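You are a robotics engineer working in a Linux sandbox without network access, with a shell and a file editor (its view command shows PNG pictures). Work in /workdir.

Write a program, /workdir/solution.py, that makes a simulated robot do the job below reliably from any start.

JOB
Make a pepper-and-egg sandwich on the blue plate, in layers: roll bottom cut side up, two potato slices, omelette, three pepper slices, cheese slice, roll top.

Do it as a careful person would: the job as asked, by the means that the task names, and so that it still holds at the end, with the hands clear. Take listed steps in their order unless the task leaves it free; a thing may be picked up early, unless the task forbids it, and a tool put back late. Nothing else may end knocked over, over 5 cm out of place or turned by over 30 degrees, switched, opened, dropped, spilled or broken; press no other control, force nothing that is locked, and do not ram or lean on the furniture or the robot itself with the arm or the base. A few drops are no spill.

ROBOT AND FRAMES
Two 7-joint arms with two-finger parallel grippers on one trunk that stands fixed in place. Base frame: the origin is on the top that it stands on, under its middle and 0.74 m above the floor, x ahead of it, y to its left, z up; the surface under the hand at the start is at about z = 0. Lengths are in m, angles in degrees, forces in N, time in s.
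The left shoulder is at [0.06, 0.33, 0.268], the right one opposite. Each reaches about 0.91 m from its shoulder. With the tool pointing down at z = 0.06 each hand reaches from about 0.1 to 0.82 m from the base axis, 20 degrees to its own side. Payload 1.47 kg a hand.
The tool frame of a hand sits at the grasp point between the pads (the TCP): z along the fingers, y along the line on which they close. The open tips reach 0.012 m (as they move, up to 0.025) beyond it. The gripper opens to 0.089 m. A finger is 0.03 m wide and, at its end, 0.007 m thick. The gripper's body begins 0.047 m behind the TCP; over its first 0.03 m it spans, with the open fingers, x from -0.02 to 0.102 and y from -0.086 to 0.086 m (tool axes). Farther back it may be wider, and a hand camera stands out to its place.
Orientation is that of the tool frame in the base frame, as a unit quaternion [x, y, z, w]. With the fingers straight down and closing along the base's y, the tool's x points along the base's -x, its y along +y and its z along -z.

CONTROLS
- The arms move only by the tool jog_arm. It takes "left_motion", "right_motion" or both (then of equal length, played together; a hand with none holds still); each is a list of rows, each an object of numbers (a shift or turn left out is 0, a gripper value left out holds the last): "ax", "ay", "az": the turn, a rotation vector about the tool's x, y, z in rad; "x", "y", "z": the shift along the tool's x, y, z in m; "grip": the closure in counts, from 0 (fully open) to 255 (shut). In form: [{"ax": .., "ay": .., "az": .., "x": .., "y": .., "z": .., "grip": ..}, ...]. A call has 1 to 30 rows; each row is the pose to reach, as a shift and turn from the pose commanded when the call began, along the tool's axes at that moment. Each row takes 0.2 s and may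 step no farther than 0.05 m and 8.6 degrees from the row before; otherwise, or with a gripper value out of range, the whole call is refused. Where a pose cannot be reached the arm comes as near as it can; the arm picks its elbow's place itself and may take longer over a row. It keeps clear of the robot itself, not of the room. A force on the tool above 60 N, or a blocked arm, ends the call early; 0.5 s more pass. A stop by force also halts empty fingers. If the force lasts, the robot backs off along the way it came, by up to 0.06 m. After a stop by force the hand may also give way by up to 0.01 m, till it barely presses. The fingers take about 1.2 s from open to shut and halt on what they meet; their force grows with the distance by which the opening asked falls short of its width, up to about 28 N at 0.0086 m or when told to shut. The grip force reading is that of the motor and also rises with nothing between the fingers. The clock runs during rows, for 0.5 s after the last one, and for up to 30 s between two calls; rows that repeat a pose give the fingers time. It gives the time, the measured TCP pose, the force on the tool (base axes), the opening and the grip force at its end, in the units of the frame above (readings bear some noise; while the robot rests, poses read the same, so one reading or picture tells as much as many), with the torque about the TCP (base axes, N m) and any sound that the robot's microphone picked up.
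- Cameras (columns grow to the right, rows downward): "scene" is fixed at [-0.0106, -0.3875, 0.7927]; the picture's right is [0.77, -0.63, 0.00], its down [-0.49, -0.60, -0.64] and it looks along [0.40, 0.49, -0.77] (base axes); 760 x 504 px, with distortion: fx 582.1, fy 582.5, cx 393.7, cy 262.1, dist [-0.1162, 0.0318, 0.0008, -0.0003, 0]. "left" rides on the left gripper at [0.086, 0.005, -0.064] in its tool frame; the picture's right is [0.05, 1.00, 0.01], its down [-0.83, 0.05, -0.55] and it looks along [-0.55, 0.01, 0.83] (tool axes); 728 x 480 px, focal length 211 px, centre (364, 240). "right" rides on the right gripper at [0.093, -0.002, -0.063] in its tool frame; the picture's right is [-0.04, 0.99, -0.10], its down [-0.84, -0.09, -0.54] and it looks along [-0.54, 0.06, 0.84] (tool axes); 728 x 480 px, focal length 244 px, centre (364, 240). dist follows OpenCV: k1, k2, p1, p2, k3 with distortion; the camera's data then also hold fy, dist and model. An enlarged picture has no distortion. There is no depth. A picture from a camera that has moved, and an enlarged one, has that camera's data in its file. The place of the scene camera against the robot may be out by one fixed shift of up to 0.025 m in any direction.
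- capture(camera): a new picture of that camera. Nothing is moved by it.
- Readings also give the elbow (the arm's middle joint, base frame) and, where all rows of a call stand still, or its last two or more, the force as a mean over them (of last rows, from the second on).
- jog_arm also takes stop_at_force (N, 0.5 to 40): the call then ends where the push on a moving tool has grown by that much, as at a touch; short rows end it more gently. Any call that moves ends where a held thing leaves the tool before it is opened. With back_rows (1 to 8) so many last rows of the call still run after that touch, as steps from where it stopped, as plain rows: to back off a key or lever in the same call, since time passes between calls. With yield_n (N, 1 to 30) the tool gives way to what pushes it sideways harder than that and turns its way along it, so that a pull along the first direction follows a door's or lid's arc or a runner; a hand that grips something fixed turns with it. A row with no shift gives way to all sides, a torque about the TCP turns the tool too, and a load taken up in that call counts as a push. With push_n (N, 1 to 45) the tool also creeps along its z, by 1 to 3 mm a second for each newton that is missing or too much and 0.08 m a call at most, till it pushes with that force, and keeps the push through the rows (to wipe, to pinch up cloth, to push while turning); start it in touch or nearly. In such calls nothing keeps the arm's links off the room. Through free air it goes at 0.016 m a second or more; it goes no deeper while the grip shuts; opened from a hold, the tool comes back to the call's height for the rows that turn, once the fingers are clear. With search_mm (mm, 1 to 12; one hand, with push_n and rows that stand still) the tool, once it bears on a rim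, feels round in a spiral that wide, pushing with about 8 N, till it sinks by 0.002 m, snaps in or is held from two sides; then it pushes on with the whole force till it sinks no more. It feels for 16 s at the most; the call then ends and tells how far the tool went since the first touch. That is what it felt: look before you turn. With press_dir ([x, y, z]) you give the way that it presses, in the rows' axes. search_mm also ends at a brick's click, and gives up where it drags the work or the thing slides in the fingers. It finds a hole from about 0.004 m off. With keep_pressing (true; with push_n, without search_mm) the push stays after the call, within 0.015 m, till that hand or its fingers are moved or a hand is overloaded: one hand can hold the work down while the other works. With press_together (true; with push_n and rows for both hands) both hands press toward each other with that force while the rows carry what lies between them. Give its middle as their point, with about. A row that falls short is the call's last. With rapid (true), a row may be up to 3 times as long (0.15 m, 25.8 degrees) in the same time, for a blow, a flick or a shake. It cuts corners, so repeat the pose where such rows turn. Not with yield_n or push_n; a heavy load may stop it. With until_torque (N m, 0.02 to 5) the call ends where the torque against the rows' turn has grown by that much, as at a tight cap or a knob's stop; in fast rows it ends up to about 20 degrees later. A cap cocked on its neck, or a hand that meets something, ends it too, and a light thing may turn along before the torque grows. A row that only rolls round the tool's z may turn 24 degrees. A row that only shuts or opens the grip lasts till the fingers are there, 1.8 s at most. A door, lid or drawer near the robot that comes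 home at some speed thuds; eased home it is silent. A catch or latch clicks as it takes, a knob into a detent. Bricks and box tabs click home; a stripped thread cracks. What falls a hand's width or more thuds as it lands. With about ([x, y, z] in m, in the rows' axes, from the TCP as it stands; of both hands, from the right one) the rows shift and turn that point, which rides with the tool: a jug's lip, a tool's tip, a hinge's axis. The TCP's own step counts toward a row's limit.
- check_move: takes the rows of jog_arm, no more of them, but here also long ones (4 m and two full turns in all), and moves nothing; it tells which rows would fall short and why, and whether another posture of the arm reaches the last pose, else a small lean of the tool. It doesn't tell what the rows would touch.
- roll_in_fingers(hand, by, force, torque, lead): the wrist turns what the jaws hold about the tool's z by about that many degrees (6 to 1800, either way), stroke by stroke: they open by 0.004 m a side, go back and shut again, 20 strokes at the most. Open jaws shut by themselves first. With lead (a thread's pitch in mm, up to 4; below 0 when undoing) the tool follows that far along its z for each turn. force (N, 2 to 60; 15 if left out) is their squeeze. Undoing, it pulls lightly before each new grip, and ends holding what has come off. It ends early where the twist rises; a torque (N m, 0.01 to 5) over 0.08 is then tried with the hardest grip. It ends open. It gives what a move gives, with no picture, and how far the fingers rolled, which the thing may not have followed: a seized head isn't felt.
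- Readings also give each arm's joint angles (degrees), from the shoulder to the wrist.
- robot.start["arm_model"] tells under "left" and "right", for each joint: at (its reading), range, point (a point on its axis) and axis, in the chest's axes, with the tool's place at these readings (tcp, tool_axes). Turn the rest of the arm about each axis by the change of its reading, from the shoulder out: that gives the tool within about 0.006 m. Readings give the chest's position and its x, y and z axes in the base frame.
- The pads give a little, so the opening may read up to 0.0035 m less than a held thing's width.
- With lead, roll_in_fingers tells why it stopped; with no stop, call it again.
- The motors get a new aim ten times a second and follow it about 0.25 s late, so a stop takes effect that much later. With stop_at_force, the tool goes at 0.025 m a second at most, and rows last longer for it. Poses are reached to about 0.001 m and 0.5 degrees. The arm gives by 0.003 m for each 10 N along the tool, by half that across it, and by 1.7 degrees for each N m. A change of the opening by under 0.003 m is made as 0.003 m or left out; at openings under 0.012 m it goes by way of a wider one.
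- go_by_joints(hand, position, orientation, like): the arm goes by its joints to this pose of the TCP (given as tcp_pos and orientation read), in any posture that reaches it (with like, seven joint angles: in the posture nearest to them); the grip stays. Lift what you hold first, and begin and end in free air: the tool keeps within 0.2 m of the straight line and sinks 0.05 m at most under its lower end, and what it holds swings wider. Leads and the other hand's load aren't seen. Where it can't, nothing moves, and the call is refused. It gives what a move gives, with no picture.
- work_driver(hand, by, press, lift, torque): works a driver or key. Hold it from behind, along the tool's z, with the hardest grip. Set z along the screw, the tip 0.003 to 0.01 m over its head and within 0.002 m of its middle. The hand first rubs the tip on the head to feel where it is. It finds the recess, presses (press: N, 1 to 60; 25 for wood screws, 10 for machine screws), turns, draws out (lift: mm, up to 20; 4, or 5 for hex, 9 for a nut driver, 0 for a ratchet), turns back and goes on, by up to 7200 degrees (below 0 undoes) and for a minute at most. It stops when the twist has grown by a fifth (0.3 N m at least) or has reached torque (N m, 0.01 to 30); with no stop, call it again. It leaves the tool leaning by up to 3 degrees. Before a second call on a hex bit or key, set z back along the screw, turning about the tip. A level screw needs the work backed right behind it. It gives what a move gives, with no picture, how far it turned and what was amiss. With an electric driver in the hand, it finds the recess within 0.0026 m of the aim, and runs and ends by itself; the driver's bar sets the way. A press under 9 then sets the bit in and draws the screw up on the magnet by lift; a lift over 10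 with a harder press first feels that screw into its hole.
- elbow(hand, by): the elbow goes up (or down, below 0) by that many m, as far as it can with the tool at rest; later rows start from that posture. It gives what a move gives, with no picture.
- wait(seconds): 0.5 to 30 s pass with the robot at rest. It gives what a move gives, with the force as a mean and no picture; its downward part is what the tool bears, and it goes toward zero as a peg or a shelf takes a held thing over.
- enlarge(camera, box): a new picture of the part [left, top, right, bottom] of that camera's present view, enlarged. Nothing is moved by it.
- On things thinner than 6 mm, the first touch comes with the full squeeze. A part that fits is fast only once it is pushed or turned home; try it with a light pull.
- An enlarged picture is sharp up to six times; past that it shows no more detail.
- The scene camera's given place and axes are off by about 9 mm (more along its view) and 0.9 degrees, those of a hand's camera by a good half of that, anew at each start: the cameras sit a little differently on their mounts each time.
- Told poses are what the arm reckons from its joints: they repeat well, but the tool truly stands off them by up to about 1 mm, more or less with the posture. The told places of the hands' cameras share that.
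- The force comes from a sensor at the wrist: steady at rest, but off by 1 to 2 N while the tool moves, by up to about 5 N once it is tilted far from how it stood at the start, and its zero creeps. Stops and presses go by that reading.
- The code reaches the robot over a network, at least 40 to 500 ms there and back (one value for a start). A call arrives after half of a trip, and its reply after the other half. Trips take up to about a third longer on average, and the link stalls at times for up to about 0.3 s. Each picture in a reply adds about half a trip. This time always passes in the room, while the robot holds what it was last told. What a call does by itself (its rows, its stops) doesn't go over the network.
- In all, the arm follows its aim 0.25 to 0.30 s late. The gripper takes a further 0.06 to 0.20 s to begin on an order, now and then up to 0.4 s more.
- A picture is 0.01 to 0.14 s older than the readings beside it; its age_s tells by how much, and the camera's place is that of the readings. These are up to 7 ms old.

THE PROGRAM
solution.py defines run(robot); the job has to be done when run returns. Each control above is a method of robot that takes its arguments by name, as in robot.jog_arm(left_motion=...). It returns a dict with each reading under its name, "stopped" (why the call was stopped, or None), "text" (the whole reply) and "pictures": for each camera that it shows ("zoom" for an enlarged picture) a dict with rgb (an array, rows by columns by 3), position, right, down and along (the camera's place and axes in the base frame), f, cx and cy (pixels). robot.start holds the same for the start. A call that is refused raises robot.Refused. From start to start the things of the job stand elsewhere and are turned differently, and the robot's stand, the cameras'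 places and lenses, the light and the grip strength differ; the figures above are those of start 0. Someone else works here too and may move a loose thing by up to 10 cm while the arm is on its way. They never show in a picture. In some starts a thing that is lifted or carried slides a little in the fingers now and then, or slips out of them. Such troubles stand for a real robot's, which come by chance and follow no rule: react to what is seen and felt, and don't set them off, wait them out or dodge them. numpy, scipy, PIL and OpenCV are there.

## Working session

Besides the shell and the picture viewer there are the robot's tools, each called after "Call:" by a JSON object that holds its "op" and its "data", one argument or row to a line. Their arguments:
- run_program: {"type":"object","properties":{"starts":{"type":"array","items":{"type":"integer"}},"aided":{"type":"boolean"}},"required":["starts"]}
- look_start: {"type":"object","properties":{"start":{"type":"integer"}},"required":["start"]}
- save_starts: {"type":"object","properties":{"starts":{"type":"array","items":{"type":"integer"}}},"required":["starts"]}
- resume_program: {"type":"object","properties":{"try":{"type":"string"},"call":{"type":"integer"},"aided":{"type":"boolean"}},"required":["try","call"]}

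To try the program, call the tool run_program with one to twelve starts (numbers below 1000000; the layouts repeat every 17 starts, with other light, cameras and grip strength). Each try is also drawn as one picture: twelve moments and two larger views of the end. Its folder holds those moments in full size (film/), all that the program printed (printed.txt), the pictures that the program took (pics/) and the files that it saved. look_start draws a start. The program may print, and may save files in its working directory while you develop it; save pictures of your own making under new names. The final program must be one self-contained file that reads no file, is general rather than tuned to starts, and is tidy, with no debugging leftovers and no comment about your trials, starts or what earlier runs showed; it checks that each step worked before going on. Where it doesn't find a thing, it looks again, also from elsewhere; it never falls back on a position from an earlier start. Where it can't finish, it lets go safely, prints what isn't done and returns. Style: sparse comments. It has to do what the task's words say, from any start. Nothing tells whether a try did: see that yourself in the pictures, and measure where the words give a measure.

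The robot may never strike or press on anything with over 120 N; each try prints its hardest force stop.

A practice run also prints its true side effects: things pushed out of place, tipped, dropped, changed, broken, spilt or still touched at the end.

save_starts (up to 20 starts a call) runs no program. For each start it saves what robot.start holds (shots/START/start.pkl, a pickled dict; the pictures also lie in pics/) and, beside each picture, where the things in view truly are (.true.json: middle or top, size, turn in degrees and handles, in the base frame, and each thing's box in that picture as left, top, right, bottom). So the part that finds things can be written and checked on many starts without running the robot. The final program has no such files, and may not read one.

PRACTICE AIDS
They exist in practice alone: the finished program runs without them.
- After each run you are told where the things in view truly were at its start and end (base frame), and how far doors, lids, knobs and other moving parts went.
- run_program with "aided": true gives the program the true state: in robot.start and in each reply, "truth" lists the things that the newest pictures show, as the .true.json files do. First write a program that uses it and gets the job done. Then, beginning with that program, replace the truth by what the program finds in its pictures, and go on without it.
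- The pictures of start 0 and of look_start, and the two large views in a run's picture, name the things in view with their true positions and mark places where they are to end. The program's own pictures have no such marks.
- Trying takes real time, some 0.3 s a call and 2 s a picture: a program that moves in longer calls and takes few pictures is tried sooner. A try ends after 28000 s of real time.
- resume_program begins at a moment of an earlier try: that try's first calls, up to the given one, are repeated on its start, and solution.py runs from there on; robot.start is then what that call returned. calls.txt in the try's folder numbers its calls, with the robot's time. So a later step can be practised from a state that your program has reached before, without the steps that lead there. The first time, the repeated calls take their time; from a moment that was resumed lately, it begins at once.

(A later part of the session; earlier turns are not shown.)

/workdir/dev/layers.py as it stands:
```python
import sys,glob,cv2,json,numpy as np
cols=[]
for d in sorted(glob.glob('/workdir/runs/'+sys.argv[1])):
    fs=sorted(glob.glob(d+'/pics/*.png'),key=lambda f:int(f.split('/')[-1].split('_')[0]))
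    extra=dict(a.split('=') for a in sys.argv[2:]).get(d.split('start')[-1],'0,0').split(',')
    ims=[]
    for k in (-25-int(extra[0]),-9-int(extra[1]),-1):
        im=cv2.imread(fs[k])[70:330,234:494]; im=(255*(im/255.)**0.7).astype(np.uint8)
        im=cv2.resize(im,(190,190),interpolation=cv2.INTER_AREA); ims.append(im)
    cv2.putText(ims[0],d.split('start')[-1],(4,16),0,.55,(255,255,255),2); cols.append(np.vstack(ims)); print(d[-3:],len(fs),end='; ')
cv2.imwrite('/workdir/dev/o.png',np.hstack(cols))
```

View /workdir/runs/049_start204/film.png

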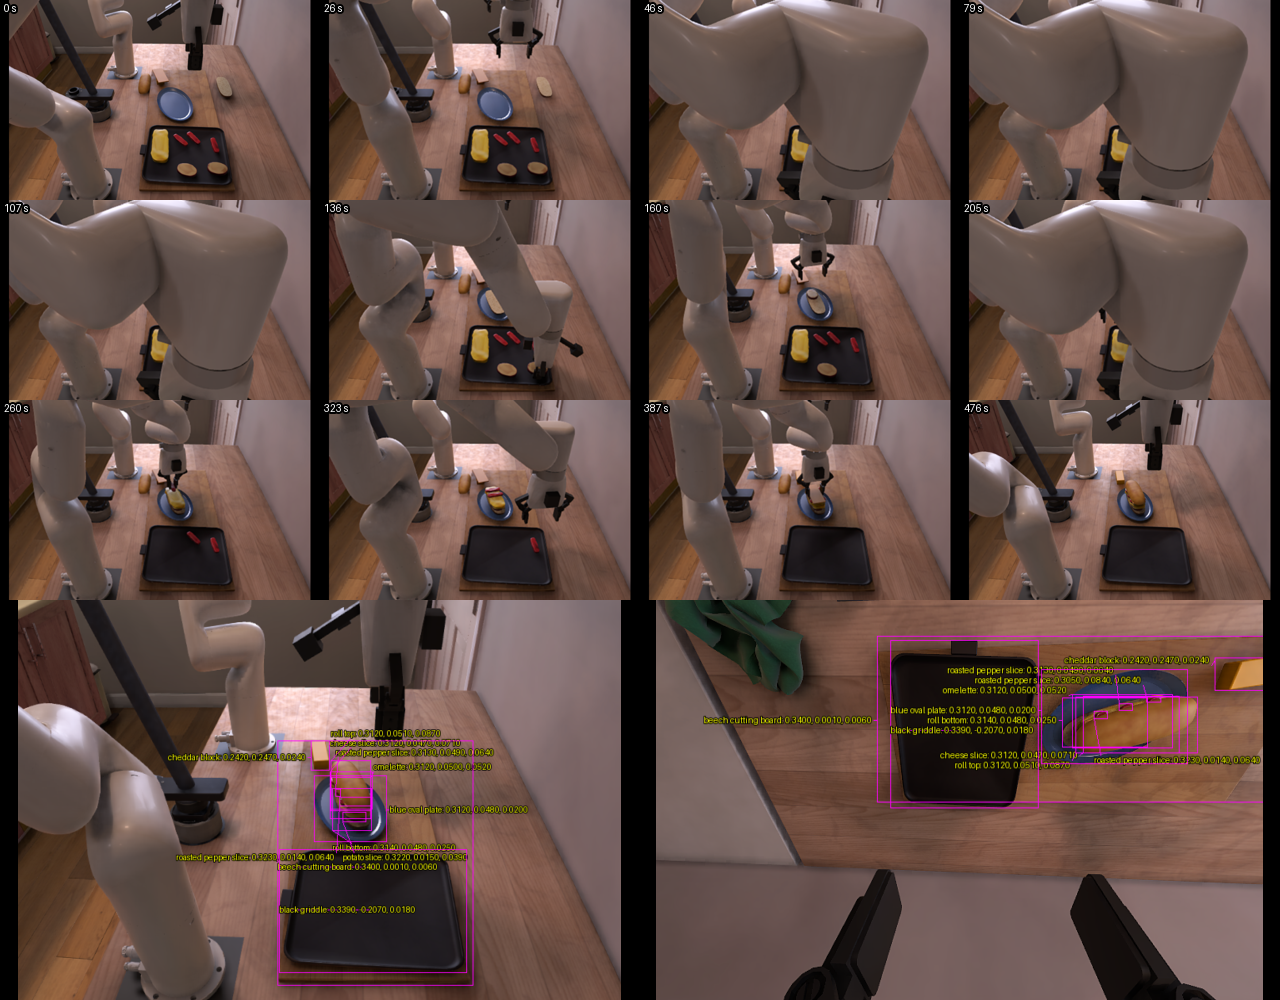

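```bash
cd /workdir; ls dev; wc -l solution.py dev/p*.py; cat dev/p2_task.py
```

```text
aided1.py
base.py
common.py
ed.py
ev.sh
final_033.txt
final_049.txt
gaps.pkl
gaps.py
h.png
layers.py
lst.py
mk.sh
multi.py
n.sh
o.png
o2.png
old_p2.txt
p1_v23.txt
p1_v29.txt
p1_vision.py
p2_task.py
p2_v23.txt
p2_v29.txt
p2_v33.txt
p3_dev.py
pinches.py
probe.py
probe2.py
sc0.png
sc12.png
sc18.png
sc6.png
sheet.py
show.py
slides.py
stats.py
surveyonly.py
t1.py
t10.py
t2.py
t3.py
t4.py
t5.py
t6.py
t7.py
t8.py
t9.py
tc.py
tp.py
tq.py
widths.py
x1.py
x2.py
x3.py
x4.py
x5.py
x6.py
x7.py
x8.py
  1107 solution.py
   399 dev/p1_vision.py
   708 dev/p2_task.py
    71 dev/p3_dev.py
    13 dev/pinches.py
     6 dev/probe.py
    17 dev/probe2.py
  2321 total


# ---------------------------------------------------------------- moving

class Setback(Exception):
    """A step did not work, but may on another go."""


class NotSeen(Exception):
    """A thing was not found from anywhere."""


POSTS = np.array([[0.06, 0.33], [0.06, -0.33], [0.03, 0.0]])  # the arms' columns and the mast between them
FAR_LIMIT = 0.6                                               # the hand's camera stays short of the wall
TRAVEL_HEIGHT = 0.15
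FINGER_WIDTH, FINGER_THICKNESS = 0.03, 0.0075
UNDERSIDE = np.array([[x, y, -0.047] for x in (-0.02, 0.02, 0.06, 0.102) for y in (-0.07, -0.035, 0, 0.035, 0.07)])


def downward(yaw, pitch=0.0):
    return turn(yaw) @ DOWNWARD @ turn(pitch, "y")


def above(pos, height):
    return np.r_[pos[:2], max(pos[2], height)]


class Hand:
    def __init__(self, robot, side):
        self.robot, self.side, self.reply = robot, side, robot.start
        self.sign = 1 if side == "left" else -1
        self.shoulder = np.array([0.06, 0.33 * self.sign])
        self.asked, self.home = self.opening, (self.pos, self.rot)
        picture = robot.capture(camera=side)["pictures"][side]
        axes = Rotation.from_matrix(np.c_[picture["right"], picture["down"], picture["along"]]).as_matrix()
        self.told = Mount(self.rot.T @ (picture["position"] - self.pos), self.rot.T @ axes)
        self.mount = replace(self.told)

    def read(self, name):
        return np.array(self.reply[f"{self.side}_{name}"], float)

    @property
    def pos(self):
        return self.read("tcp_pos")

    @property
    def rot(self):
        return Rotation.from_quat(self.read("orientation")).as_matrix()

    @property
    def opening(self):
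        return float(self.read("gripper_width"))

    @property
    def squeeze(self):
        return float(self.read("gripper_force"))

    @property
    def holds(self):
        return self.asked < OPEN and (self.squeeze > 1.2 or self.opening > self.asked + 0.8 * MM)

    def look(self):
        picture = self.robot.capture(camera=self.side)["pictures"][self.side]
        rot = np.c_[picture["right"], picture["down"], picture["along"]] @ self.told.rot.T
        return View(picture, self.mount, picture["position"] - rot @ self.told.pos, rot, self.opening)

    def ease(self, pos):
        """How far a place lies inside the ring that this hand reaches from above."""
        radius = np.linalg.norm(pos[:2] - self.shoulder)
        return min(radius - 0.2, 0.71 - radius, 0.06)

    def bearing(self, pos):
        dx, dy = pos[:2] - self.shoulder
        return np.degrees(np.arctan2(dy, dx))

    def wrist(self, pos, rot):
        """About where the last joint stands in that pose, with the elbow up."""
        yaw = np.degrees(np.arctan2(-rot[1, 0], -rot[0, 0]))
        return self.sign * (yaw - self.bearing(pos)) % 360 - 180

    def awkwardness(self, pos, rot):
        wrist, camera = self.wrist(pos, rot), (pos + 0.12 * rot[:, 0])[:2]
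        return (abs(wrist + 70) / 180 + max(abs(wrist) - 160, 0) / 10 + 100 * max(camera[0] - FAR_LIMIT, 0)
                + 60 * max(0.16 - np.linalg.norm(POSTS - camera, axis=1).min(), 0))

    def way(self, pos, rot, heading=None):
        """A way that turns as the wrist allows: the pose at each share of it, and its whole turn.
        It is straight, or curves so as to end along a heading."""
        start, start_rot = self.pos, self.rot
        joint = self.read("joint angles")[6]
        wrist = joint + wrap(self.wrist(start, start_rot) - joint, 360)
        goal = (self.wrist(pos, rot) + 200) % 360 - 200
        yaw = self.bearing(pos) - self.bearing(start) + self.sign * (goal - wrist)
        lean = Rotation.from_matrix((turn(yaw) @ start_rot).T @ rot).as_rotvec()
        late = np.zeros(3) if heading is None else heading * ((pos - start) @ heading)

        def pose(share):
            early = share if heading is None else share * (2 - share)
            return (start + early * (pos - start - late) + share ** 2 * late,
                    turn(early * yaw) @ start_rot @ spin(early * lean))

        return pose, abs(yaw) + np.degrees(np.linalg.norm(lean))

    def row(self, pos, rot):
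        values = *(self.rot.T @ (pos - self.pos)), *Rotation.from_matrix(self.rot.T @ rot).as_rotvec()
        return dict(zip(("x", "y", "z", "ax", "ay", "az"), map(float, values)))

    def is_at(self, pos, rot):
        return np.linalg.norm(pos - self.pos) < 0.008 and Rotation.from_matrix(self.rot.T @ rot).magnitude() < 0.05

    def reaches(self, places, rot):
        pose, _ = self.way(places[0], rot)
        rows = [self.row(*pose(share)) for share in (0.25, 0.5, 0.75)] + [self.row(pos, rot) for pos in places]
        return "fall short" not in self.robot.check_move(**{f"{self.side}_motion": rows})["text"]

    def jog(self, rows, **options):
        try:
            self.reply = self.robot.jog_arm(**{f"{self.side}_motion": rows}, **options)
        except self.robot.Refused as refusal:
            raise Setback(f"a move was refused ({refusal})") from refusal
        return not self.reply["stopped"]

    def wait(self, seconds=0.6):
        self.reply = self.robot.wait(seconds=seconds)

    def glide(self, pos, rot=None, step=0.04, heading=None, **options):
        """Goes to a pose. False if it was stopped."""
        pos = np.array(pos, float)
        pose, degrees = self.way(pos, self.rot if rot is None else rot, heading)
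        rows = max(np.linalg.norm(pos - self.pos) / step, degrees / 7.5) * (1 if heading is None else 1.3)
        if options:
            shares = np.linspace(0, 1, int(rows) + 2)[1:]
        else:
            shares = (1 - np.cos(np.linspace(0, np.pi, int(rows * np.pi / 2) + 3)[1:])) / 2
        for part in np.array_split(shares, np.ceil(len(shares) / 30)):
            if not self.jog([self.row(*pose(share)) for share in part], **options):
                return False
            if not self.is_at(*pose(part[-1])):
                raise Setback(f"the {self.side} hand does not reach {pos.round(3)}")
        return True

    def move(self, pos, rot=None, step=0.04):
        if not self.glide(pos, rot, step):
            raise Setback(f"the {self.side} hand was {self.reply['stopped']}")

    def raise_elbow(self):
        if abs(self.read("joint angles")[2]) > 25:
            try:
                self.reply = self.robot.elbow(hand=self.side, by=0.3)
            except self.robot.Refused:
                pass

    def rise(self):
        if self.pos[2] < TRAVEL_HEIGHT - 0.02:
            self.move(above(self.pos, TRAVEL_HEIGHT - 0.01), step=0.025)

    def travel(self, pos, rot):
        """Takes the empty hand to a pose by way of free air."""
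        self.rise()
        self.raise_elbow()
        try:
            self.move(above(pos, TRAVEL_HEIGHT), rot)
        except Setback:
            self.raise_elbow()
            self.move(above(pos, TRAVEL_HEIGHT), rot)
        self.raise_elbow()
        if pos[2] < TRAVEL_HEIGHT:
            self.move(pos, rot)

    def park(self):
        pos, rot = np.array([0.33, 0.54 * self.sign, 0.27]), downward(110 * self.sign)
        if not self.is_at(pos, rot):
            self.travel(pos, rot)

    def feel(self, pos, force=2.0, step=1.5 * MM):
        """Creeps toward a place; tells whether it touched something. An early touch has to be felt twice."""
        for _ in range(2):
            if self.glide(pos, step=step, stop_at_force=force):
                return False
            if np.linalg.norm(pos - self.pos) < 0.009:
                break
        return True

    def free_side(self):
        """With one finger resting on something: on which side of the tool's y the other one is."""
        torque = self.read("torque")
        self.move(self.pos + self.rot[:, 2] * MM)
        side = 1 if (self.read("torque") - torque) @ self.rot[:, 0] > 0 else -1
        self.move(self.pos - self.rot[:, 2] * MM)
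        return side

    def set_opening(self, opening):
        self.asked = min(opening, OPEN)
        if not self.jog([{"grip": float(255 * (1 - self.asked / OPEN))}] * 3):
            self.wait(1.0)

    def pinch(self, opening):
        """Closes in one go, since jaws that halt just short of the opening asked drive on hard; then eases off.
        Returns how far short they halted."""
        self.set_opening(opening)
        if not self.holds:
            self.set_opening(opening - 3.5 * MM)
        short = self.opening - self.asked
        if short > 2.8 * MM:
            self.set_opening(self.opening - 2.1 * MM)
        return short


# ---------------------------------------------------------------- the job

# Each part in its order: what it is, and where it goes along the roll, counted away from the griddle.
PARTS = ((BOTTOM, 0), (POTATO, 0.036), (POTATO, -0.036), (OMELETTE, 0), (PEPPER, 0.036), (PEPPER, 0),
         (PEPPER, -0.036), (CHEESE, 0), (LID, 0))
WANTED = Counter([PLATE, GRIDDLE, *(kind for kind, _ in PARTS)])
WORK_AREA = ((0.09, 0.68), (-0.52, 0.47))
SURVEY = (((0.39, 0.12, 0.30), 0, 22), ((0.37, 0.0, 0.27), 90, 0),
          ((0.37, 0.13, 0.27), 170, 12), ((0.36, 0.20, 0.22), 255, 10))  # for the left hand; mirrored for the right
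SURE = 0.55
FLOOR = 4 * MM  # of the plate, over its foot
RIMS = {GRIDDLE: 4 * MM, PLATE: 15 * MM}
PINCH = {BOTTOM: 15.3 * MM, POTATO: 3.8 * MM, OMELETTE: 4.6 * MM, PEPPER: 4.1 * MM, CHEESE: 3.2 * MM,
         LID: 14.9 * MM}  # how far under its seen width the jaws are sent
GRIP_ANGLES = {POTATO: {0: 0, 90: 4 * MM, 25: 6 * MM, -25: 6 * MM, 55: 8 * MM, -55: 8 * MM},
               PEPPER: {0: 0, 90: 7 * MM}}  # each with the room that it has to win


@dataclass
class Grip:
    merit: float
    manner: tuple
    foot: np.ndarray  # on the thing's underside, midway between the fingers
    rot: np.ndarray
    width: float
    opening: float

    def tcp(self, rot, height, opening):
        """Where the TCP is when the finger tips stand that high over the thing's underside."""
        up = -self.rot[:, 2]
        return self.foot + up * (height + abs(rot[:, 0] @ up) * FINGER_WIDTH / 2) - rot[:, 2] * tip_reach(opening)


def excludes(known, find):
    """Whether a find is a known thing over again, or would lie within it."""
    if (known.kind in RIMS) != (find.kind in RIMS) or not known.covers(find.pos):
        return False
    alike = 0.7 < find.size[1] / known.size[1] < 1.4 and 0.7 < find.size[0] / known.size[0] < 1.4
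    return alike and find.covers(known.pos) or known.foot - 0.01 < find.pos[2] < known.top


class Cook:
    def __init__(self, robot):
        self.hands = [Hand(robot, "right"), Hand(robot, "left")]
        self.hand = self.hands[0]
        self.things = []
        self.laid = {}
        self.plate = None
        self.board = 0.0
        self.onward = np.array([0.0, 1.0, 0.0])
        self.pinches = dict(PINCH)
        self.tried = Counter()
        self.doubts = 0

    @property
    def stack(self):
        return [self.laid[part] for part in sorted(self.laid)]

    @property
    def top_layer(self):
        return [thing for thing in self.stack if thing.kind is self.stack[-1].kind]

    def known(self, kind):
        return [thing for thing in self.things if thing.kind is kind]

    def use(self, hand):
        for other in self.hands:
            if other is not hand:
                other.park()
        self.hand = hand

    def hands_for(self, pos):
        return sorted(self.hands, key=lambda hand: -hand.ease(pos) - 0.01 * hand.sign * pos[1]
                      - 0.001 * (hand is self.hand))

    # -------- finding things

    def survey_views(self, shift):
        views = []
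        for hand in self.hands:
            self.use(hand)
            hand.park()
            for pos, yaw, pitch in SURVEY:
                hand.travel((pos + np.array(shift)) * [1, hand.sign, 1], downward(yaw * hand.sign, pitch))
                views.append(hand.look())
        return views

    def calibrate(self, views):
        """Finds the plate, and from it how the cameras truly sit."""
        mounts = [hand.mount for hand in self.hands]
        for view in views[::len(SURVEY)]:
            for hand in self.hands:
                hand.mount.pos, hand.mount.rot = hand.told.pos, hand.told.rot
            plate = Plan([view], 0.02, WORK_AREA).guesses(PLATE, 1)[0]
            fit([plate], views, [slack((20, 20, 15))], (15, 15, 10, 8, 5, 3, 2, 1, 1), mounts)
            if sum(support(plate, [view])[0] < SURE for view in views) <= 1:
                self.board = plate.foot
                return True
        return False

    def first_survey(self):
        for shift in ((0, 0, 0), (-0.04, 0.02, 0.02), (0.04, -0.04, 0)):
            views = self.survey_views(shift)
            if self.calibrate(views):
                self.update(views, WORK_AREA)
                things = [thing for thing in self.things if thing.kind is not GRIDDLE]
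                fit(things, views, [free_slack(thing) for thing in things], (3, 2, 1.5, 1, 1),
                    [hand.mount for hand in self.hands])
                for griddle, plate in zip(self.known(GRIDDLE), self.known(PLATE)):
                    self.onward = plate.pos - griddle.pos
                return
        raise NotSeen("no blue plate is to be seen")

    def unhidden(self, views, height):
        """The views without those layers of the sandwich that may hide a thing at that height."""
        return [view.without([thing for thing in self.stack if thing.top > height + 3 * MM]) for view in views]

    def is_gone(self, thing, views, least=0.8):
        """Whether near views show enough of the thing's place, and not the thing."""
        views = self.unhidden([view for view in views if np.linalg.norm(view.pos - thing.pos) < 0.33], thing.peak)
        return (support(thing, views)[1] > least
                and refit(thing, views, slack((2, 2, 1), yaw=2, size=0.005), (2, 1.5, 1))[0] < SURE - 0.15)

    def fallen(self, kind, views, area):
        """Candidates that lean on the sandwich or on a rim, as (belief, thing)."""
        if kind is PEPPER:
            known = [thing for thing in self.things + self.stack if thing.kind is kind]
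            guesses = red_lumps([view.without(known) for view in views], [*area, (self.board, self.board + 0.085)])
        else:
            plan = Plan(views, (self.board + self.level(kind)) / 2 + 0.012, area)
< truncated lines 408-490 >
...------- picking

    def room(self, thing, points):
        """The least distance from the points to what stands round the thing; if in it, the taller the worse."""
        room = 1.0
        for other in self.things + self.stack:
            low = points[points[:, 2] < other.top - 3 * MM]
            if other is not thing and len(low):
                distance = other.distance(low)
                if other.kind in RIMS and other.covers(thing.pos):
                    distance = -distance - RIMS[other.kind]
                room = min(room, distance.min() if distance.min() > 0 else (low[:, 2].min() - other.top) / 3)
        return room

    def plan_grip(self, thing):
        finger = np.array([[x * FINGER_WIDTH / 2, y, 0] for x in (-1, 0, 1) for y in (0, FINGER_THICKNESS)])
        grips = []
        for angle, cost in GRIP_ANGLES.get(thing.kind, {0: 0}).items():
            rot = thing.rot @ downward(angle)
            width = 2 * np.max(thing.ring() @ turn(angle)[:2, 1])
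            if thing.kind is PEPPER and angle:
                width -= 1.1 * MM  # its ends taper
            for shift in (0, -0.009, 0.009):
                foot = thing.pos + rot @ [shift, 0, thing.size[2] / 2]
                rooms = np.array([self.room(thing, foot + side * (finger + [0, width / 2, 0]) @ rot.T)
                                  for side in (-1, 1)])
                gaps = np.clip(rooms / 2, 2.5 * MM, (7, 3.5)[self.tried.total() // 2 % 2] * MM)
                merit = (min(*rooms, 12 * MM, 3 * rooms.min() - 7 * MM) - cost - 0.3 * abs(shift)
                         - 2.5 * MM * self.tried[angle, shift] ** 2)
                grips.append(Grip(merit, (angle, shift), foot + rot[:, 1] * (gaps[1] - gaps[0]) / 2, rot,
                                  width, width + gaps.sum()))
        return max(grips, key=lambda grip: grip.merit)

    def clashes(self, pos, rot):
        """Whether the gripper's body would meet something in that pose."""
        points = pos + UNDERSIDE @ rot.T
        return any(np.any((thing.distance(points) < 0.008) & (points[:, 2] < thing.top + 4 * MM))
                   for thing in self.things + self.stack)

    def choose_hand(self, grip):
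        """Takes a hand that can make the grip; returns the tool's turn against it."""
        twists = [turn(flip) @ turn(lean, "y") for flip in (0, 180) for lean in range(-20, 31, 10)]
        for hand in self.hands_for(grip.foot):
            self.use(hand)
            hand.rise()
            hand.raise_elbow()
            for twist in sorted(twists, key=lambda twist: slant(twist) / 8 + max(slant(grip.rot @ twist) - 30, 0) / 4
                                + hand.awkwardness(grip.foot, grip.rot @ twist)):
                rot = grip.rot @ twist
                hover, pos = (grip.tcp(rot, height, grip.opening) for height in (0.05, 0))
                if not self.clashes(pos, rot) and hand.reaches([above(hover, TRAVEL_HEIGHT), hover, pos], rot):
                    return twist
        raise Setback(f"no hand reaches {grip.foot.round(3)}")

    def confirm(self, thing, sure):
        """Measures the thing anew from close by, unless the sandwich hides it."""
        views = self.unhidden([self.hand.look()], thing.peak)
        if support(thing, views)[1] < 0.4:
            return thing
        score, seen = refit(thing, views, slack((4, 4, 0.7), (0.5, 0.5), 4, 0.02), (3, 2, 1.5, 1))
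        if score < sure or np.linalg.norm(seen.pos - thing.pos) > 0.007:
            self.lose(thing, thing.pos, "is no longer where it was seen")
        return seen

    def clear_height(self, thing):
        """How far over the thing's underside open fingers are clear of it and of the sandwich beside it."""
        return max([thing.size[2]] + [other.top - thing.foot + 0.05 * np.sin(np.radians(thing.tilt))
                                      for other in self.stack if other.distance([thing.pos])[0] < 0.06])

    def nudge(self, thing, grip):
        """Pushes or drags the thing away from the ledge that a finger has come down on."""
        hand, across = self.hand, self.hand.rot[:, 1] * [1, 1, 0]
        rooms = {side: self.room(thing, grip.foot[None] + side * across * (grip.opening / 2 + FINGER_THICKNESS))
                 for side in (-1, 1)}
        side = max(rooms, key=rooms.get) if min(rooms.values()) < 5 * MM else hand.free_side()
        clear = (grip.opening - grip.width) / 2 + FINGER_THICKNESS + 1.5 * MM
        if rooms[side] > clear + 0.01 or not self.plate.covers(thing.pos):
            hand.feel(hand.pos + side * across * clear + UP * 0.5 * MM, 3.0, 3 * MM)
            hand.feel(hand.pos - UP * 4 * MM)
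            hand.feel(hand.pos + side * across * 0.012 - UP * MM, 6.0, 3 * MM)

    def pick(self, thing):
        """Grips the thing; returns its pose in the tool's frame."""
        grip = self.plan_grip(thing)
        self.tried[grip.manner] += 1
        twist = self.choose_hand(grip)
        hand, height, rot = self.hand, thing.size[2], grip.rot @ twist
        clear = self.clear_height(thing)
        hand.travel(grip.tcp(rot, max(height + 0.04, clear + 0.015), OPEN), rot)
        seen = self.confirm(thing, SURE - 0.1)
        change = seen.rot @ thing.rot.T
        grip = replace(grip, foot=seen.pos + change @ (grip.foot - thing.pos), rot=change @ grip.rot,
                       width=grip.width * np.sqrt(seen.size[1] / thing.size[1]))
        thing.pos, thing.rot = seen.pos, seen.rot

        rot, up = grip.rot @ twist, thing.rot[:, 2]
        asked = grip.width - self.pinches[thing.kind]
        closed = asked + 2.5 * MM
        if thing.kind is CHEESE:
            hand.set_opening(0.025)
            hand.move(grip.tcp(rot, clear + 0.008, 0.025), rot, 0.02)
            if not hand.feel(grip.tcp(rot, -2 * MM, 0.025)):
                self.lose(thing, thing.pos, "is not felt where it was seen")
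            error = up * ((hand.pos - grip.tcp(rot, height, 0.025)) @ up)
            grip.foot, thing.pos = grip.foot + error, thing.pos + error
            hand.move(hand.pos + up * 0.003)
            hand.set_opening(grip.opening)
            touched = hand.feel(grip.tcp(rot, 0, closed))
        else:
            hand.set_opening(grip.opening)
            hand.move(grip.tcp(rot, clear + 0.006, grip.opening), rot, 0.02)
            touched = hand.feel(grip.tcp(rot, -3.5 * MM, grip.opening), step=2 * MM)
        short = (hand.pos - grip.tcp(rot, 0, grip.opening)) @ up
        if short > 0.3 * height + 0.5 * MM + 1.5 * MM * self.tried.total():
            self.nudge(thing, grip)
            self.lose(thing, thing.pos, "has something in the fingers' way")
        spare = 0.6 * MM if thing.kind in (CHEESE, LID) or short > 4 * MM else 2 * MM
        if touched:
            hand.move(hand.pos + up * (tip_reach(closed) - tip_reach(grip.opening) + spare))
        elif thing.kind is not CHEESE:
            hand.move(grip.tcp(rot, spare, closed))
        self.confirm(thing, SURE - 0.25)
        firmness = hand.pinch(asked)
        if not hand.holds:
            hand.set_opening(grip.opening)
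            self.lose(thing, thing.pos, "was not caught")
        if thing.kind is BOTTOM:  # the top of a firm roll needs less of a pinch
            self.pinches[LID] = PINCH[LID] - np.interp(firmness, (2.8 * MM, 4.8 * MM), (0, 3 * MM))
        self.things.remove(thing)
        return replace(thing, pos=hand.rot.T @ (thing.pos - hand.pos) * [1, 0, 1], rot=hand.rot.T @ thing.rot)

    # -------- placing

    def in_hand(self, held):
        return replace(held, pos=self.hand.pos + self.hand.rot @ held.pos, rot=self.hand.rot @ held.rot)

    def carry(self, held, pos, rot, step, heading=None):
        for _ in range(3):
            arrived = self.hand.glide(pos, rot, step, heading)
            if not (arrived and self.hand.holds):
                self.hand.wait()
            if not self.hand.holds:
                self.lose(held, self.hand.pos, "slipped out of the fingers")
            if arrived:
                return
        raise Setback(f"the {held.kind.name} cannot be carried on")

    def level(self, kind):
        return max([thing.top for thing in self.stack if thing.kind is not kind] + [self.plate.foot + FLOOR])

    def target(self, thing, part):
        """Where that part is to lie: over the roll's axis, spaced from what is already there of its layer.
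        A slice that stands on edge is to lean so that it tips over."""
        base = self.laid.get(0, self.plate)
        axis = base.rot[:, 0] * (1 if base.rot[:, 0] @ self.onward > 0 else -1)
        drifts = [(other.pos - base.pos) @ axis - PARTS[index][1]
                  for index, other in self.laid.items() if other.kind is thing.kind]
        along = PARTS[part][1] + np.mean(drifts or 0)
        pos = np.r_[(base.pos + along * axis)[:2], self.level(thing.kind) + thing.size[2] / 2]
        rot = turn(base.yaw + 90 * (thing.kind is PEPPER)) @ turn(35 * (thing.size[2] > thing.size[1]), "x")
        return replace(thing, pos=pos, rot=rot)

    def lies_well(self, thing, target):
        leeway = min(1 + 0.2 * self.tried.total(), 2)
        return (np.linalg.norm(thing.pos - target.pos) < 0.007 * leeway and max(thing.tilt, target.tilt) < 6
                and (thing.kind is POTATO or abs(wrap(thing.yaw - target.yaw)) < 9 * leeway))

    def tool_pose(self, held, target):
        """The handier of the tool's two poses that lay the thing there."""
        rot = target.rot @ held.rot.T
        if held.kind is POTATO:  # any turn will do, so the fingers keep to the roll's sides
            rot = turn(wrap(target.yaw - np.degrees(np.arctan2(rot[1, 0], rot[0, 0])))) @ rot
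        rot = min((rot, turn(180) @ rot), key=lambda option: self.hand.awkwardness(target.pos, option))
        return target.pos - rot @ held.pos, rot

    def bring(self, held, pos, rot):
        """Carries the thing over a place, clear of all that stands about, and along the sandwich at the end."""
        thing = self.in_hand(held)
        height = self.hand.pos[2] - thing.to_base(thing.corners(SLAB))[:, 2].min() + 0.018 + max(
            self.board + 0.025, *(other.peak for other in self.things + self.stack))
        if self.hand.pos[2] < height - 0.004:
            self.carry(held, above(self.hand.pos, height), None, 0.015)
        if not self.hand.is_at(above(pos, self.hand.pos[2]), rot):
            self.carry(held, above(pos, self.hand.pos[2]), rot, 0.04, turn(self.plate.yaw)[:, 0])

    def lay(self, held, pos, rot):
        """Sets the thing down by touch and lets go; returns where it was left."""
        hand = self.hand
        self.bring(held, pos, rot)
        self.carry(held, pos + UP * 0.009, rot, 0.01)
        hand.feel(pos - UP * 0.007, 1.8, 1.2 * MM)
        thing = self.in_hand(held)
        hand.glide(hand.pos + UP * 0.6 * MM)
        hand.set_opening(max(hand.opening, held.size[1]) + 0.008)
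        hand.move(hand.pos - hand.rot[:, 2] * 0.065, step=0.015)
        hand.set_opening(OPEN)
        return thing

    def place(self, held, target):
        """Brings the thing lengthwise over the plate, sees that the plate is still there, and lays it.
        If it comes off the sandwich, the hand goes aside instead to see that the layer under it is in order."""
        hand, origin = self.hand, (self.hand.pos, self.hand.rot)
        pos, rot = self.tool_pose(held, target)
        halt, watched = self.tool_pose(held, replace(target, rot=turn(self.plate.yaw))), [self.plate]
        if self.top_layer and self.plate.covers(self.in_hand(held).pos):
            halt = max((pos + side * 0.075 * self.plate.rot[:, 1] for side in (-1, 1)),
                       key=lambda place: 20 * hand.ease(place) - hand.awkwardness(place, rot) + 2 * place[0]), rot
            watched += self.top_layer
        try:
            self.bring(held, *halt)
            views = [hand.look().without([self.in_hand(held)])]
            if self.doubts < 2 and any(self.is_gone(thing, views, 0.4) for thing in watched):
                self.doubts += 1
                raise Setback("the sandwich is not as it was left")
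            return self.lay(held, pos, rot)
        except Setback:
            if hand.holds:
                self.things.append(self.lay(held, *origin))
                self.look_around(target.pos)
            raise

    def check(self, thing, target):
        """Looks how the thing has come to lie; returns it if that will do."""
        if abs(thing.pos[2] - target.pos[2]) > 6.5 * MM:
            self.lose(thing, target.pos, "did not touch down at the height expected")
        thing = lying(thing.kind, np.r_[thing.pos[:2], target.pos[2]], thing.yaw, thing.size)
        score, thing = refit(thing, [self.hand.look()], slack((5, 5, 1), (1, 1), 5, 0.005),
                             shifts=np.array([0, -0.12, 0.12]) * thing.size[0])
        if score < SURE - 0.15:
            self.lose(thing, target.pos, "is not seen where it was laid")
        if not self.lies_well(thing, target):
            self.lose(thing, target.pos, "lies askew")
        return thing

    def choose_thing(self, part):
        """One that already lies on the plate, else the one with the most room round it."""
        self.find(PLATE)
        things = self.find(PARTS[part][0])
        nearest = min(things, key=lambda thing: np.linalg.norm(thing.pos - self.target(thing, part).pos))
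        if self.plate.covers(nearest.pos):
            return nearest
        return max(things, key=lambda thing: self.plan_grip(thing).merit)

    def add(self, part):
        thing = self.choose_thing(part)
        target = self.target(thing, part)
        if self.lies_well(thing, target):
            self.things.remove(thing)
        else:
            thing = self.check(self.place(self.pick(thing), target), target)
        self.laid[part] = thing
        self.tried.clear()
        self.doubts = 0

    def to_do(self):
        return [part for part in range(len(PARTS)) if part not in self.laid]

    def build(self):
        setbacks = Counter()
        while self.to_do():
            part = self.to_do()[0]
            try:
                if self.plate is None:
                    self.first_survey()
                self.add(part)
            except Setback as setback:
                setbacks[part] += 1
                self.let_go()
                if setbacks[part] == 10:
                    raise
                print(f"Trying again: {setback}.")

    def withdraw(self):
        for hand in sorted(self.hands, key=lambda hand: hand is not self.hand):
            hand.move(above(hand.pos, 0.25))
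            hand.travel(*hand.home)


def run(robot):
    cook = Cook(robot)
    try:
        cook.build()
    except (Setback, NotSeen) as trouble:
        print(f"Not finished: {trouble}. Still to be laid: {', '.join(PARTS[part][0].name for part in cook.to_do())}.")
    try:
        cook.withdraw()
    except Setback as trouble:
        print(f"The hands are not back at their resting places: {trouble}.")
```

```bash
cd /workdir; sed -n 405,495p dev/p2_task.py; python3 dev/layers.py '049*' 200=4,0 208=4,0 209=4,0; cat runs/049_start204/printed.txt; tail -n 90 runs/049_start204/calls.txt | cut -c1-200
```

```text
        """Sets down what the hand still holds, right where it is, and lifts the open hand."""
        hand = self.hand
        if hand.holds:
            hand.feel(np.r_[hand.pos[:2], self.board], step=3 * MM)
            hand.set_opening(hand.opening + 0.02)
        hand.rise()
        if hand.opening < OPEN - 3 * MM:
            hand.set_opening(OPEN)

    def lose(self, thing, place, why):
        if thing in self.things:
            self.things.remove(thing)
        self.let_go()
        self.look_around(place)
        raise Setback(f"the {thing.kind.name} {why}")

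    # -------- picking

    def room(self, thing, points):
        """The least distance from the points to what stands round the thing; if in it, the taller the worse."""
        room = 1.0
        for other in self.things + self.stack:
            low = points[points[:, 2] < other.top - 3 * MM]
            if other is not thing and len(low):
                distance = other.distance(low)
                if other.kind in RIMS and other.covers(thing.pos):
                    distance = -distance - RIMS[other.kind]
                room = min(room, distance.min() if distance.min() > 0 else (low[:, 2].min() - other.top) / 3)
        return room

    def plan_grip(self, thing):
        finger = np.array([[x * FINGER_WIDTH / 2, y, 0] for x in (-1, 0, 1) for y in (0, FINGER_THICKNESS)])
        grips = []
        for angle, cost in GRIP_ANGLES.get(thing.kind, {0: 0}).items():
            rot = thing.rot @ downward(angle)
            width = 2 * np.max(thing.ring() @ turn(angle)[:2, 1])
            if thing.kind is PEPPER and angle:
                width -= 1.1 * MM  # its ends taper
            for shift in (0, -0.009, 0.009):
                foot = thing.pos + rot @ [shift, 0, thing.size[2] / 2]
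                rooms = np.array([self.room(thing, foot + side * (finger + [0, width / 2, 0]) @ rot.T)
                                  for side in (-1, 1)])
                gaps = np.clip(rooms / 2, 2.5 * MM, (7, 3.5)[self.tried.total() // 2 % 2] * MM)
                merit = (min(*rooms, 12 * MM, 3 * rooms.min() - 7 * MM) - cost - 0.3 * abs(shift)
                         - 2.5 * MM * self.tried[angle, shift] ** 2)
                grips.append(Grip(merit, (angle, shift), foot + rot[:, 1] * (gaps[1] - gaps[0]) / 2, rot,
                                  width, width + gaps.sum()))
        return max(grips, key=lambda grip: grip.merit)

    def clashes(self, pos, rot):
        """Whether the gripper's body would meet something in that pose."""
        points = pos + UNDERSIDE @ rot.T
        return any(np.any((thing.distance(points) < 0.008) & (points[:, 2] < thing.top + 4 * MM))
                   for thing in self.things + self.stack)

    def choose_hand(self, grip):
        """Takes a hand that can make the grip; returns the tool's turn against it."""
        twists = [turn(flip) @ turn(lean, "y") for flip in (0, 180) for lean in range(-20, 31, 10)]
        for hand in self.hands_for(grip.foot):
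            self.use(hand)
            hand.rise()
            hand.raise_elbow()
            for twist in sorted(twists, key=lambda twist: slant(twist) / 8 + max(slant(grip.rot @ twist) - 30, 0) / 4
                                + hand.awkwardness(grip.foot, grip.rot @ twist)):
                rot = grip.rot @ twist
                hover, pos = (grip.tcp(rot, height, grip.opening) for height in (0.05, 0))
                if not self.clashes(pos, rot) and hand.reaches([above(hover, TRAVEL_HEIGHT), hover, pos], rot):
                    return twist
        raise Setback(f"no hand reaches {grip.foot.round(3)}")

    def confirm(self, thing, sure):
        """Measures the thing anew from close by, unless the sandwich hides it."""
        views = self.unhidden([self.hand.look()], thing.peak)
        if support(thing, views)[1] < 0.4:
            return thing
        score, seen = refit(thing, views, slack((4, 4, 0.7), (0.5, 0.5), 4, 0.02), (3, 2, 1.5, 1))
        if score < sure or np.linalg.norm(seen.pos - thing.pos) > 0.007:
            self.lose(thing, thing.pos, "is no longer where it was seen")
        return seen

    def clear_height(self, thing):
        """How far over the thing's underside open fingers are clear of it and of the sandwich beside it."""
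        return max([thing.size[2]] + [other.top - thing.foot + 0.05 * np.sin(np.radians(thing.tilt))
                                      for other in self.stack if other.distance([thing.pos])[0] < 0.06])

    def nudge(self, thing, grip):
        """Pushes or drags the thing away from the ledge that a finger has come down on."""
        hand, across = self.hand, self.hand.rot[:, 1] * [1, 1, 0]
        rooms = {side: self.room(thing, grip.foot[None] + side * across * (grip.opening / 2 + FINGER_THICKNESS))
                 for side in (-1, 1)}
        side = max(rooms, key=rooms.get) if min(rooms.values()) < 5 * MM else hand.free_side()
200 57; 201 49; 202 49; 203 49; 204 49; 205 49; 206 53; 207 49; 208 53; 209 53; Trying again: the right hand does not reach [0.157 0.208 0.09 ].
Trying again: the right hand does not reach [0.157 0.208 0.09 ].
197 363.9 s elbow
198 365.2 s jog_arm
199 365.3 s capture
200 367.6 s jog_arm
201 368.8 s jog_arm
202 371.1 s jog_arm
203 372.1 s jog_arm
204 374.1 s jog_arm
205 376.1 s jog_arm
206 376.1 s capture
207 377.8 s jog_arm
208 379.8 s jog_arm
209 382.8 s jog_arm
210 382.9 s capture
211 384.1 s jog_arm
212 386.5 s jog_arm
213 387.5 s jog_arm
214 388.9 s jog_arm
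215 391.1 s jog_arm
216 392.9 s jog_arm
217 393.0 s capture
218 394.0 s elbow
219 394.0 s check_move
220 394.1 s check_move
221 394.1 s check_move
222 394.2 s check_move
223 394.3 s check_move
224 395.2 s elbow
225 400.0 s jog_arm
226 404.8 s jog_arm
227 406.0 s elbow
228 406.8 s jog_arm
229 407.8 s elbow
230 407.8 s check_move
231 407.9 s check_move
232 407.9 s check_move
233 408.0 s check_move
234 408.1 s check_move
235 408.9 s elbow
236 409.9 s jog_arm
237 410.8 s elbow
238 411.6 s jog_arm
239 412.6 s elbow
240 412.6 s check_move
241 412.7 s check_move
242 412.7 s check_move
243 412.8 s check_move
244 412.8 s check_move
245 412.9 s check_move
246 412.9 s check_move
247 413.0 s check_move
248 413.1 s check_move
249 413.1 s check_move
250 413.2 s check_move
251 413.2 s check_move
252 414.1 s elbow
253 419.8 s jog_arm
254 425.1 s jog_arm
255 426.2 s elbow
256 426.3 s check_move
257 426.3 s check_move
258 426.4 s check_move
259 426.4 s check_move
260 426.5 s check_move
261 430.5 s jog_arm
262 432.1 s elbow
263 433.5 s jog_arm
264 433.5 s capture
265 435.4 s jog_arm
266 436.8 s jog_arm
267 441.3 s jog_arm
268 442.3 s jog_arm
269 442.4 s capture
270 444.0 s jog_arm
271 446.8 s jog_arm
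272 450.0 s jog_arm
273 450.1 s capture
274 451.5 s jog_arm
275 452.8 s jog_arm
276 453.9 s jog_arm
277 454.9 s jog_arm
278 456.5 s jog_arm
279 458.7 s jog_arm
280 460.3 s jog_arm
281 460.4 s capture
282 462.1 s jog_arm
283 468.3 s jog_arm
284 469.2 s elbow
285 470.2 s jog_arm
286 475.8 s jog_arm
```

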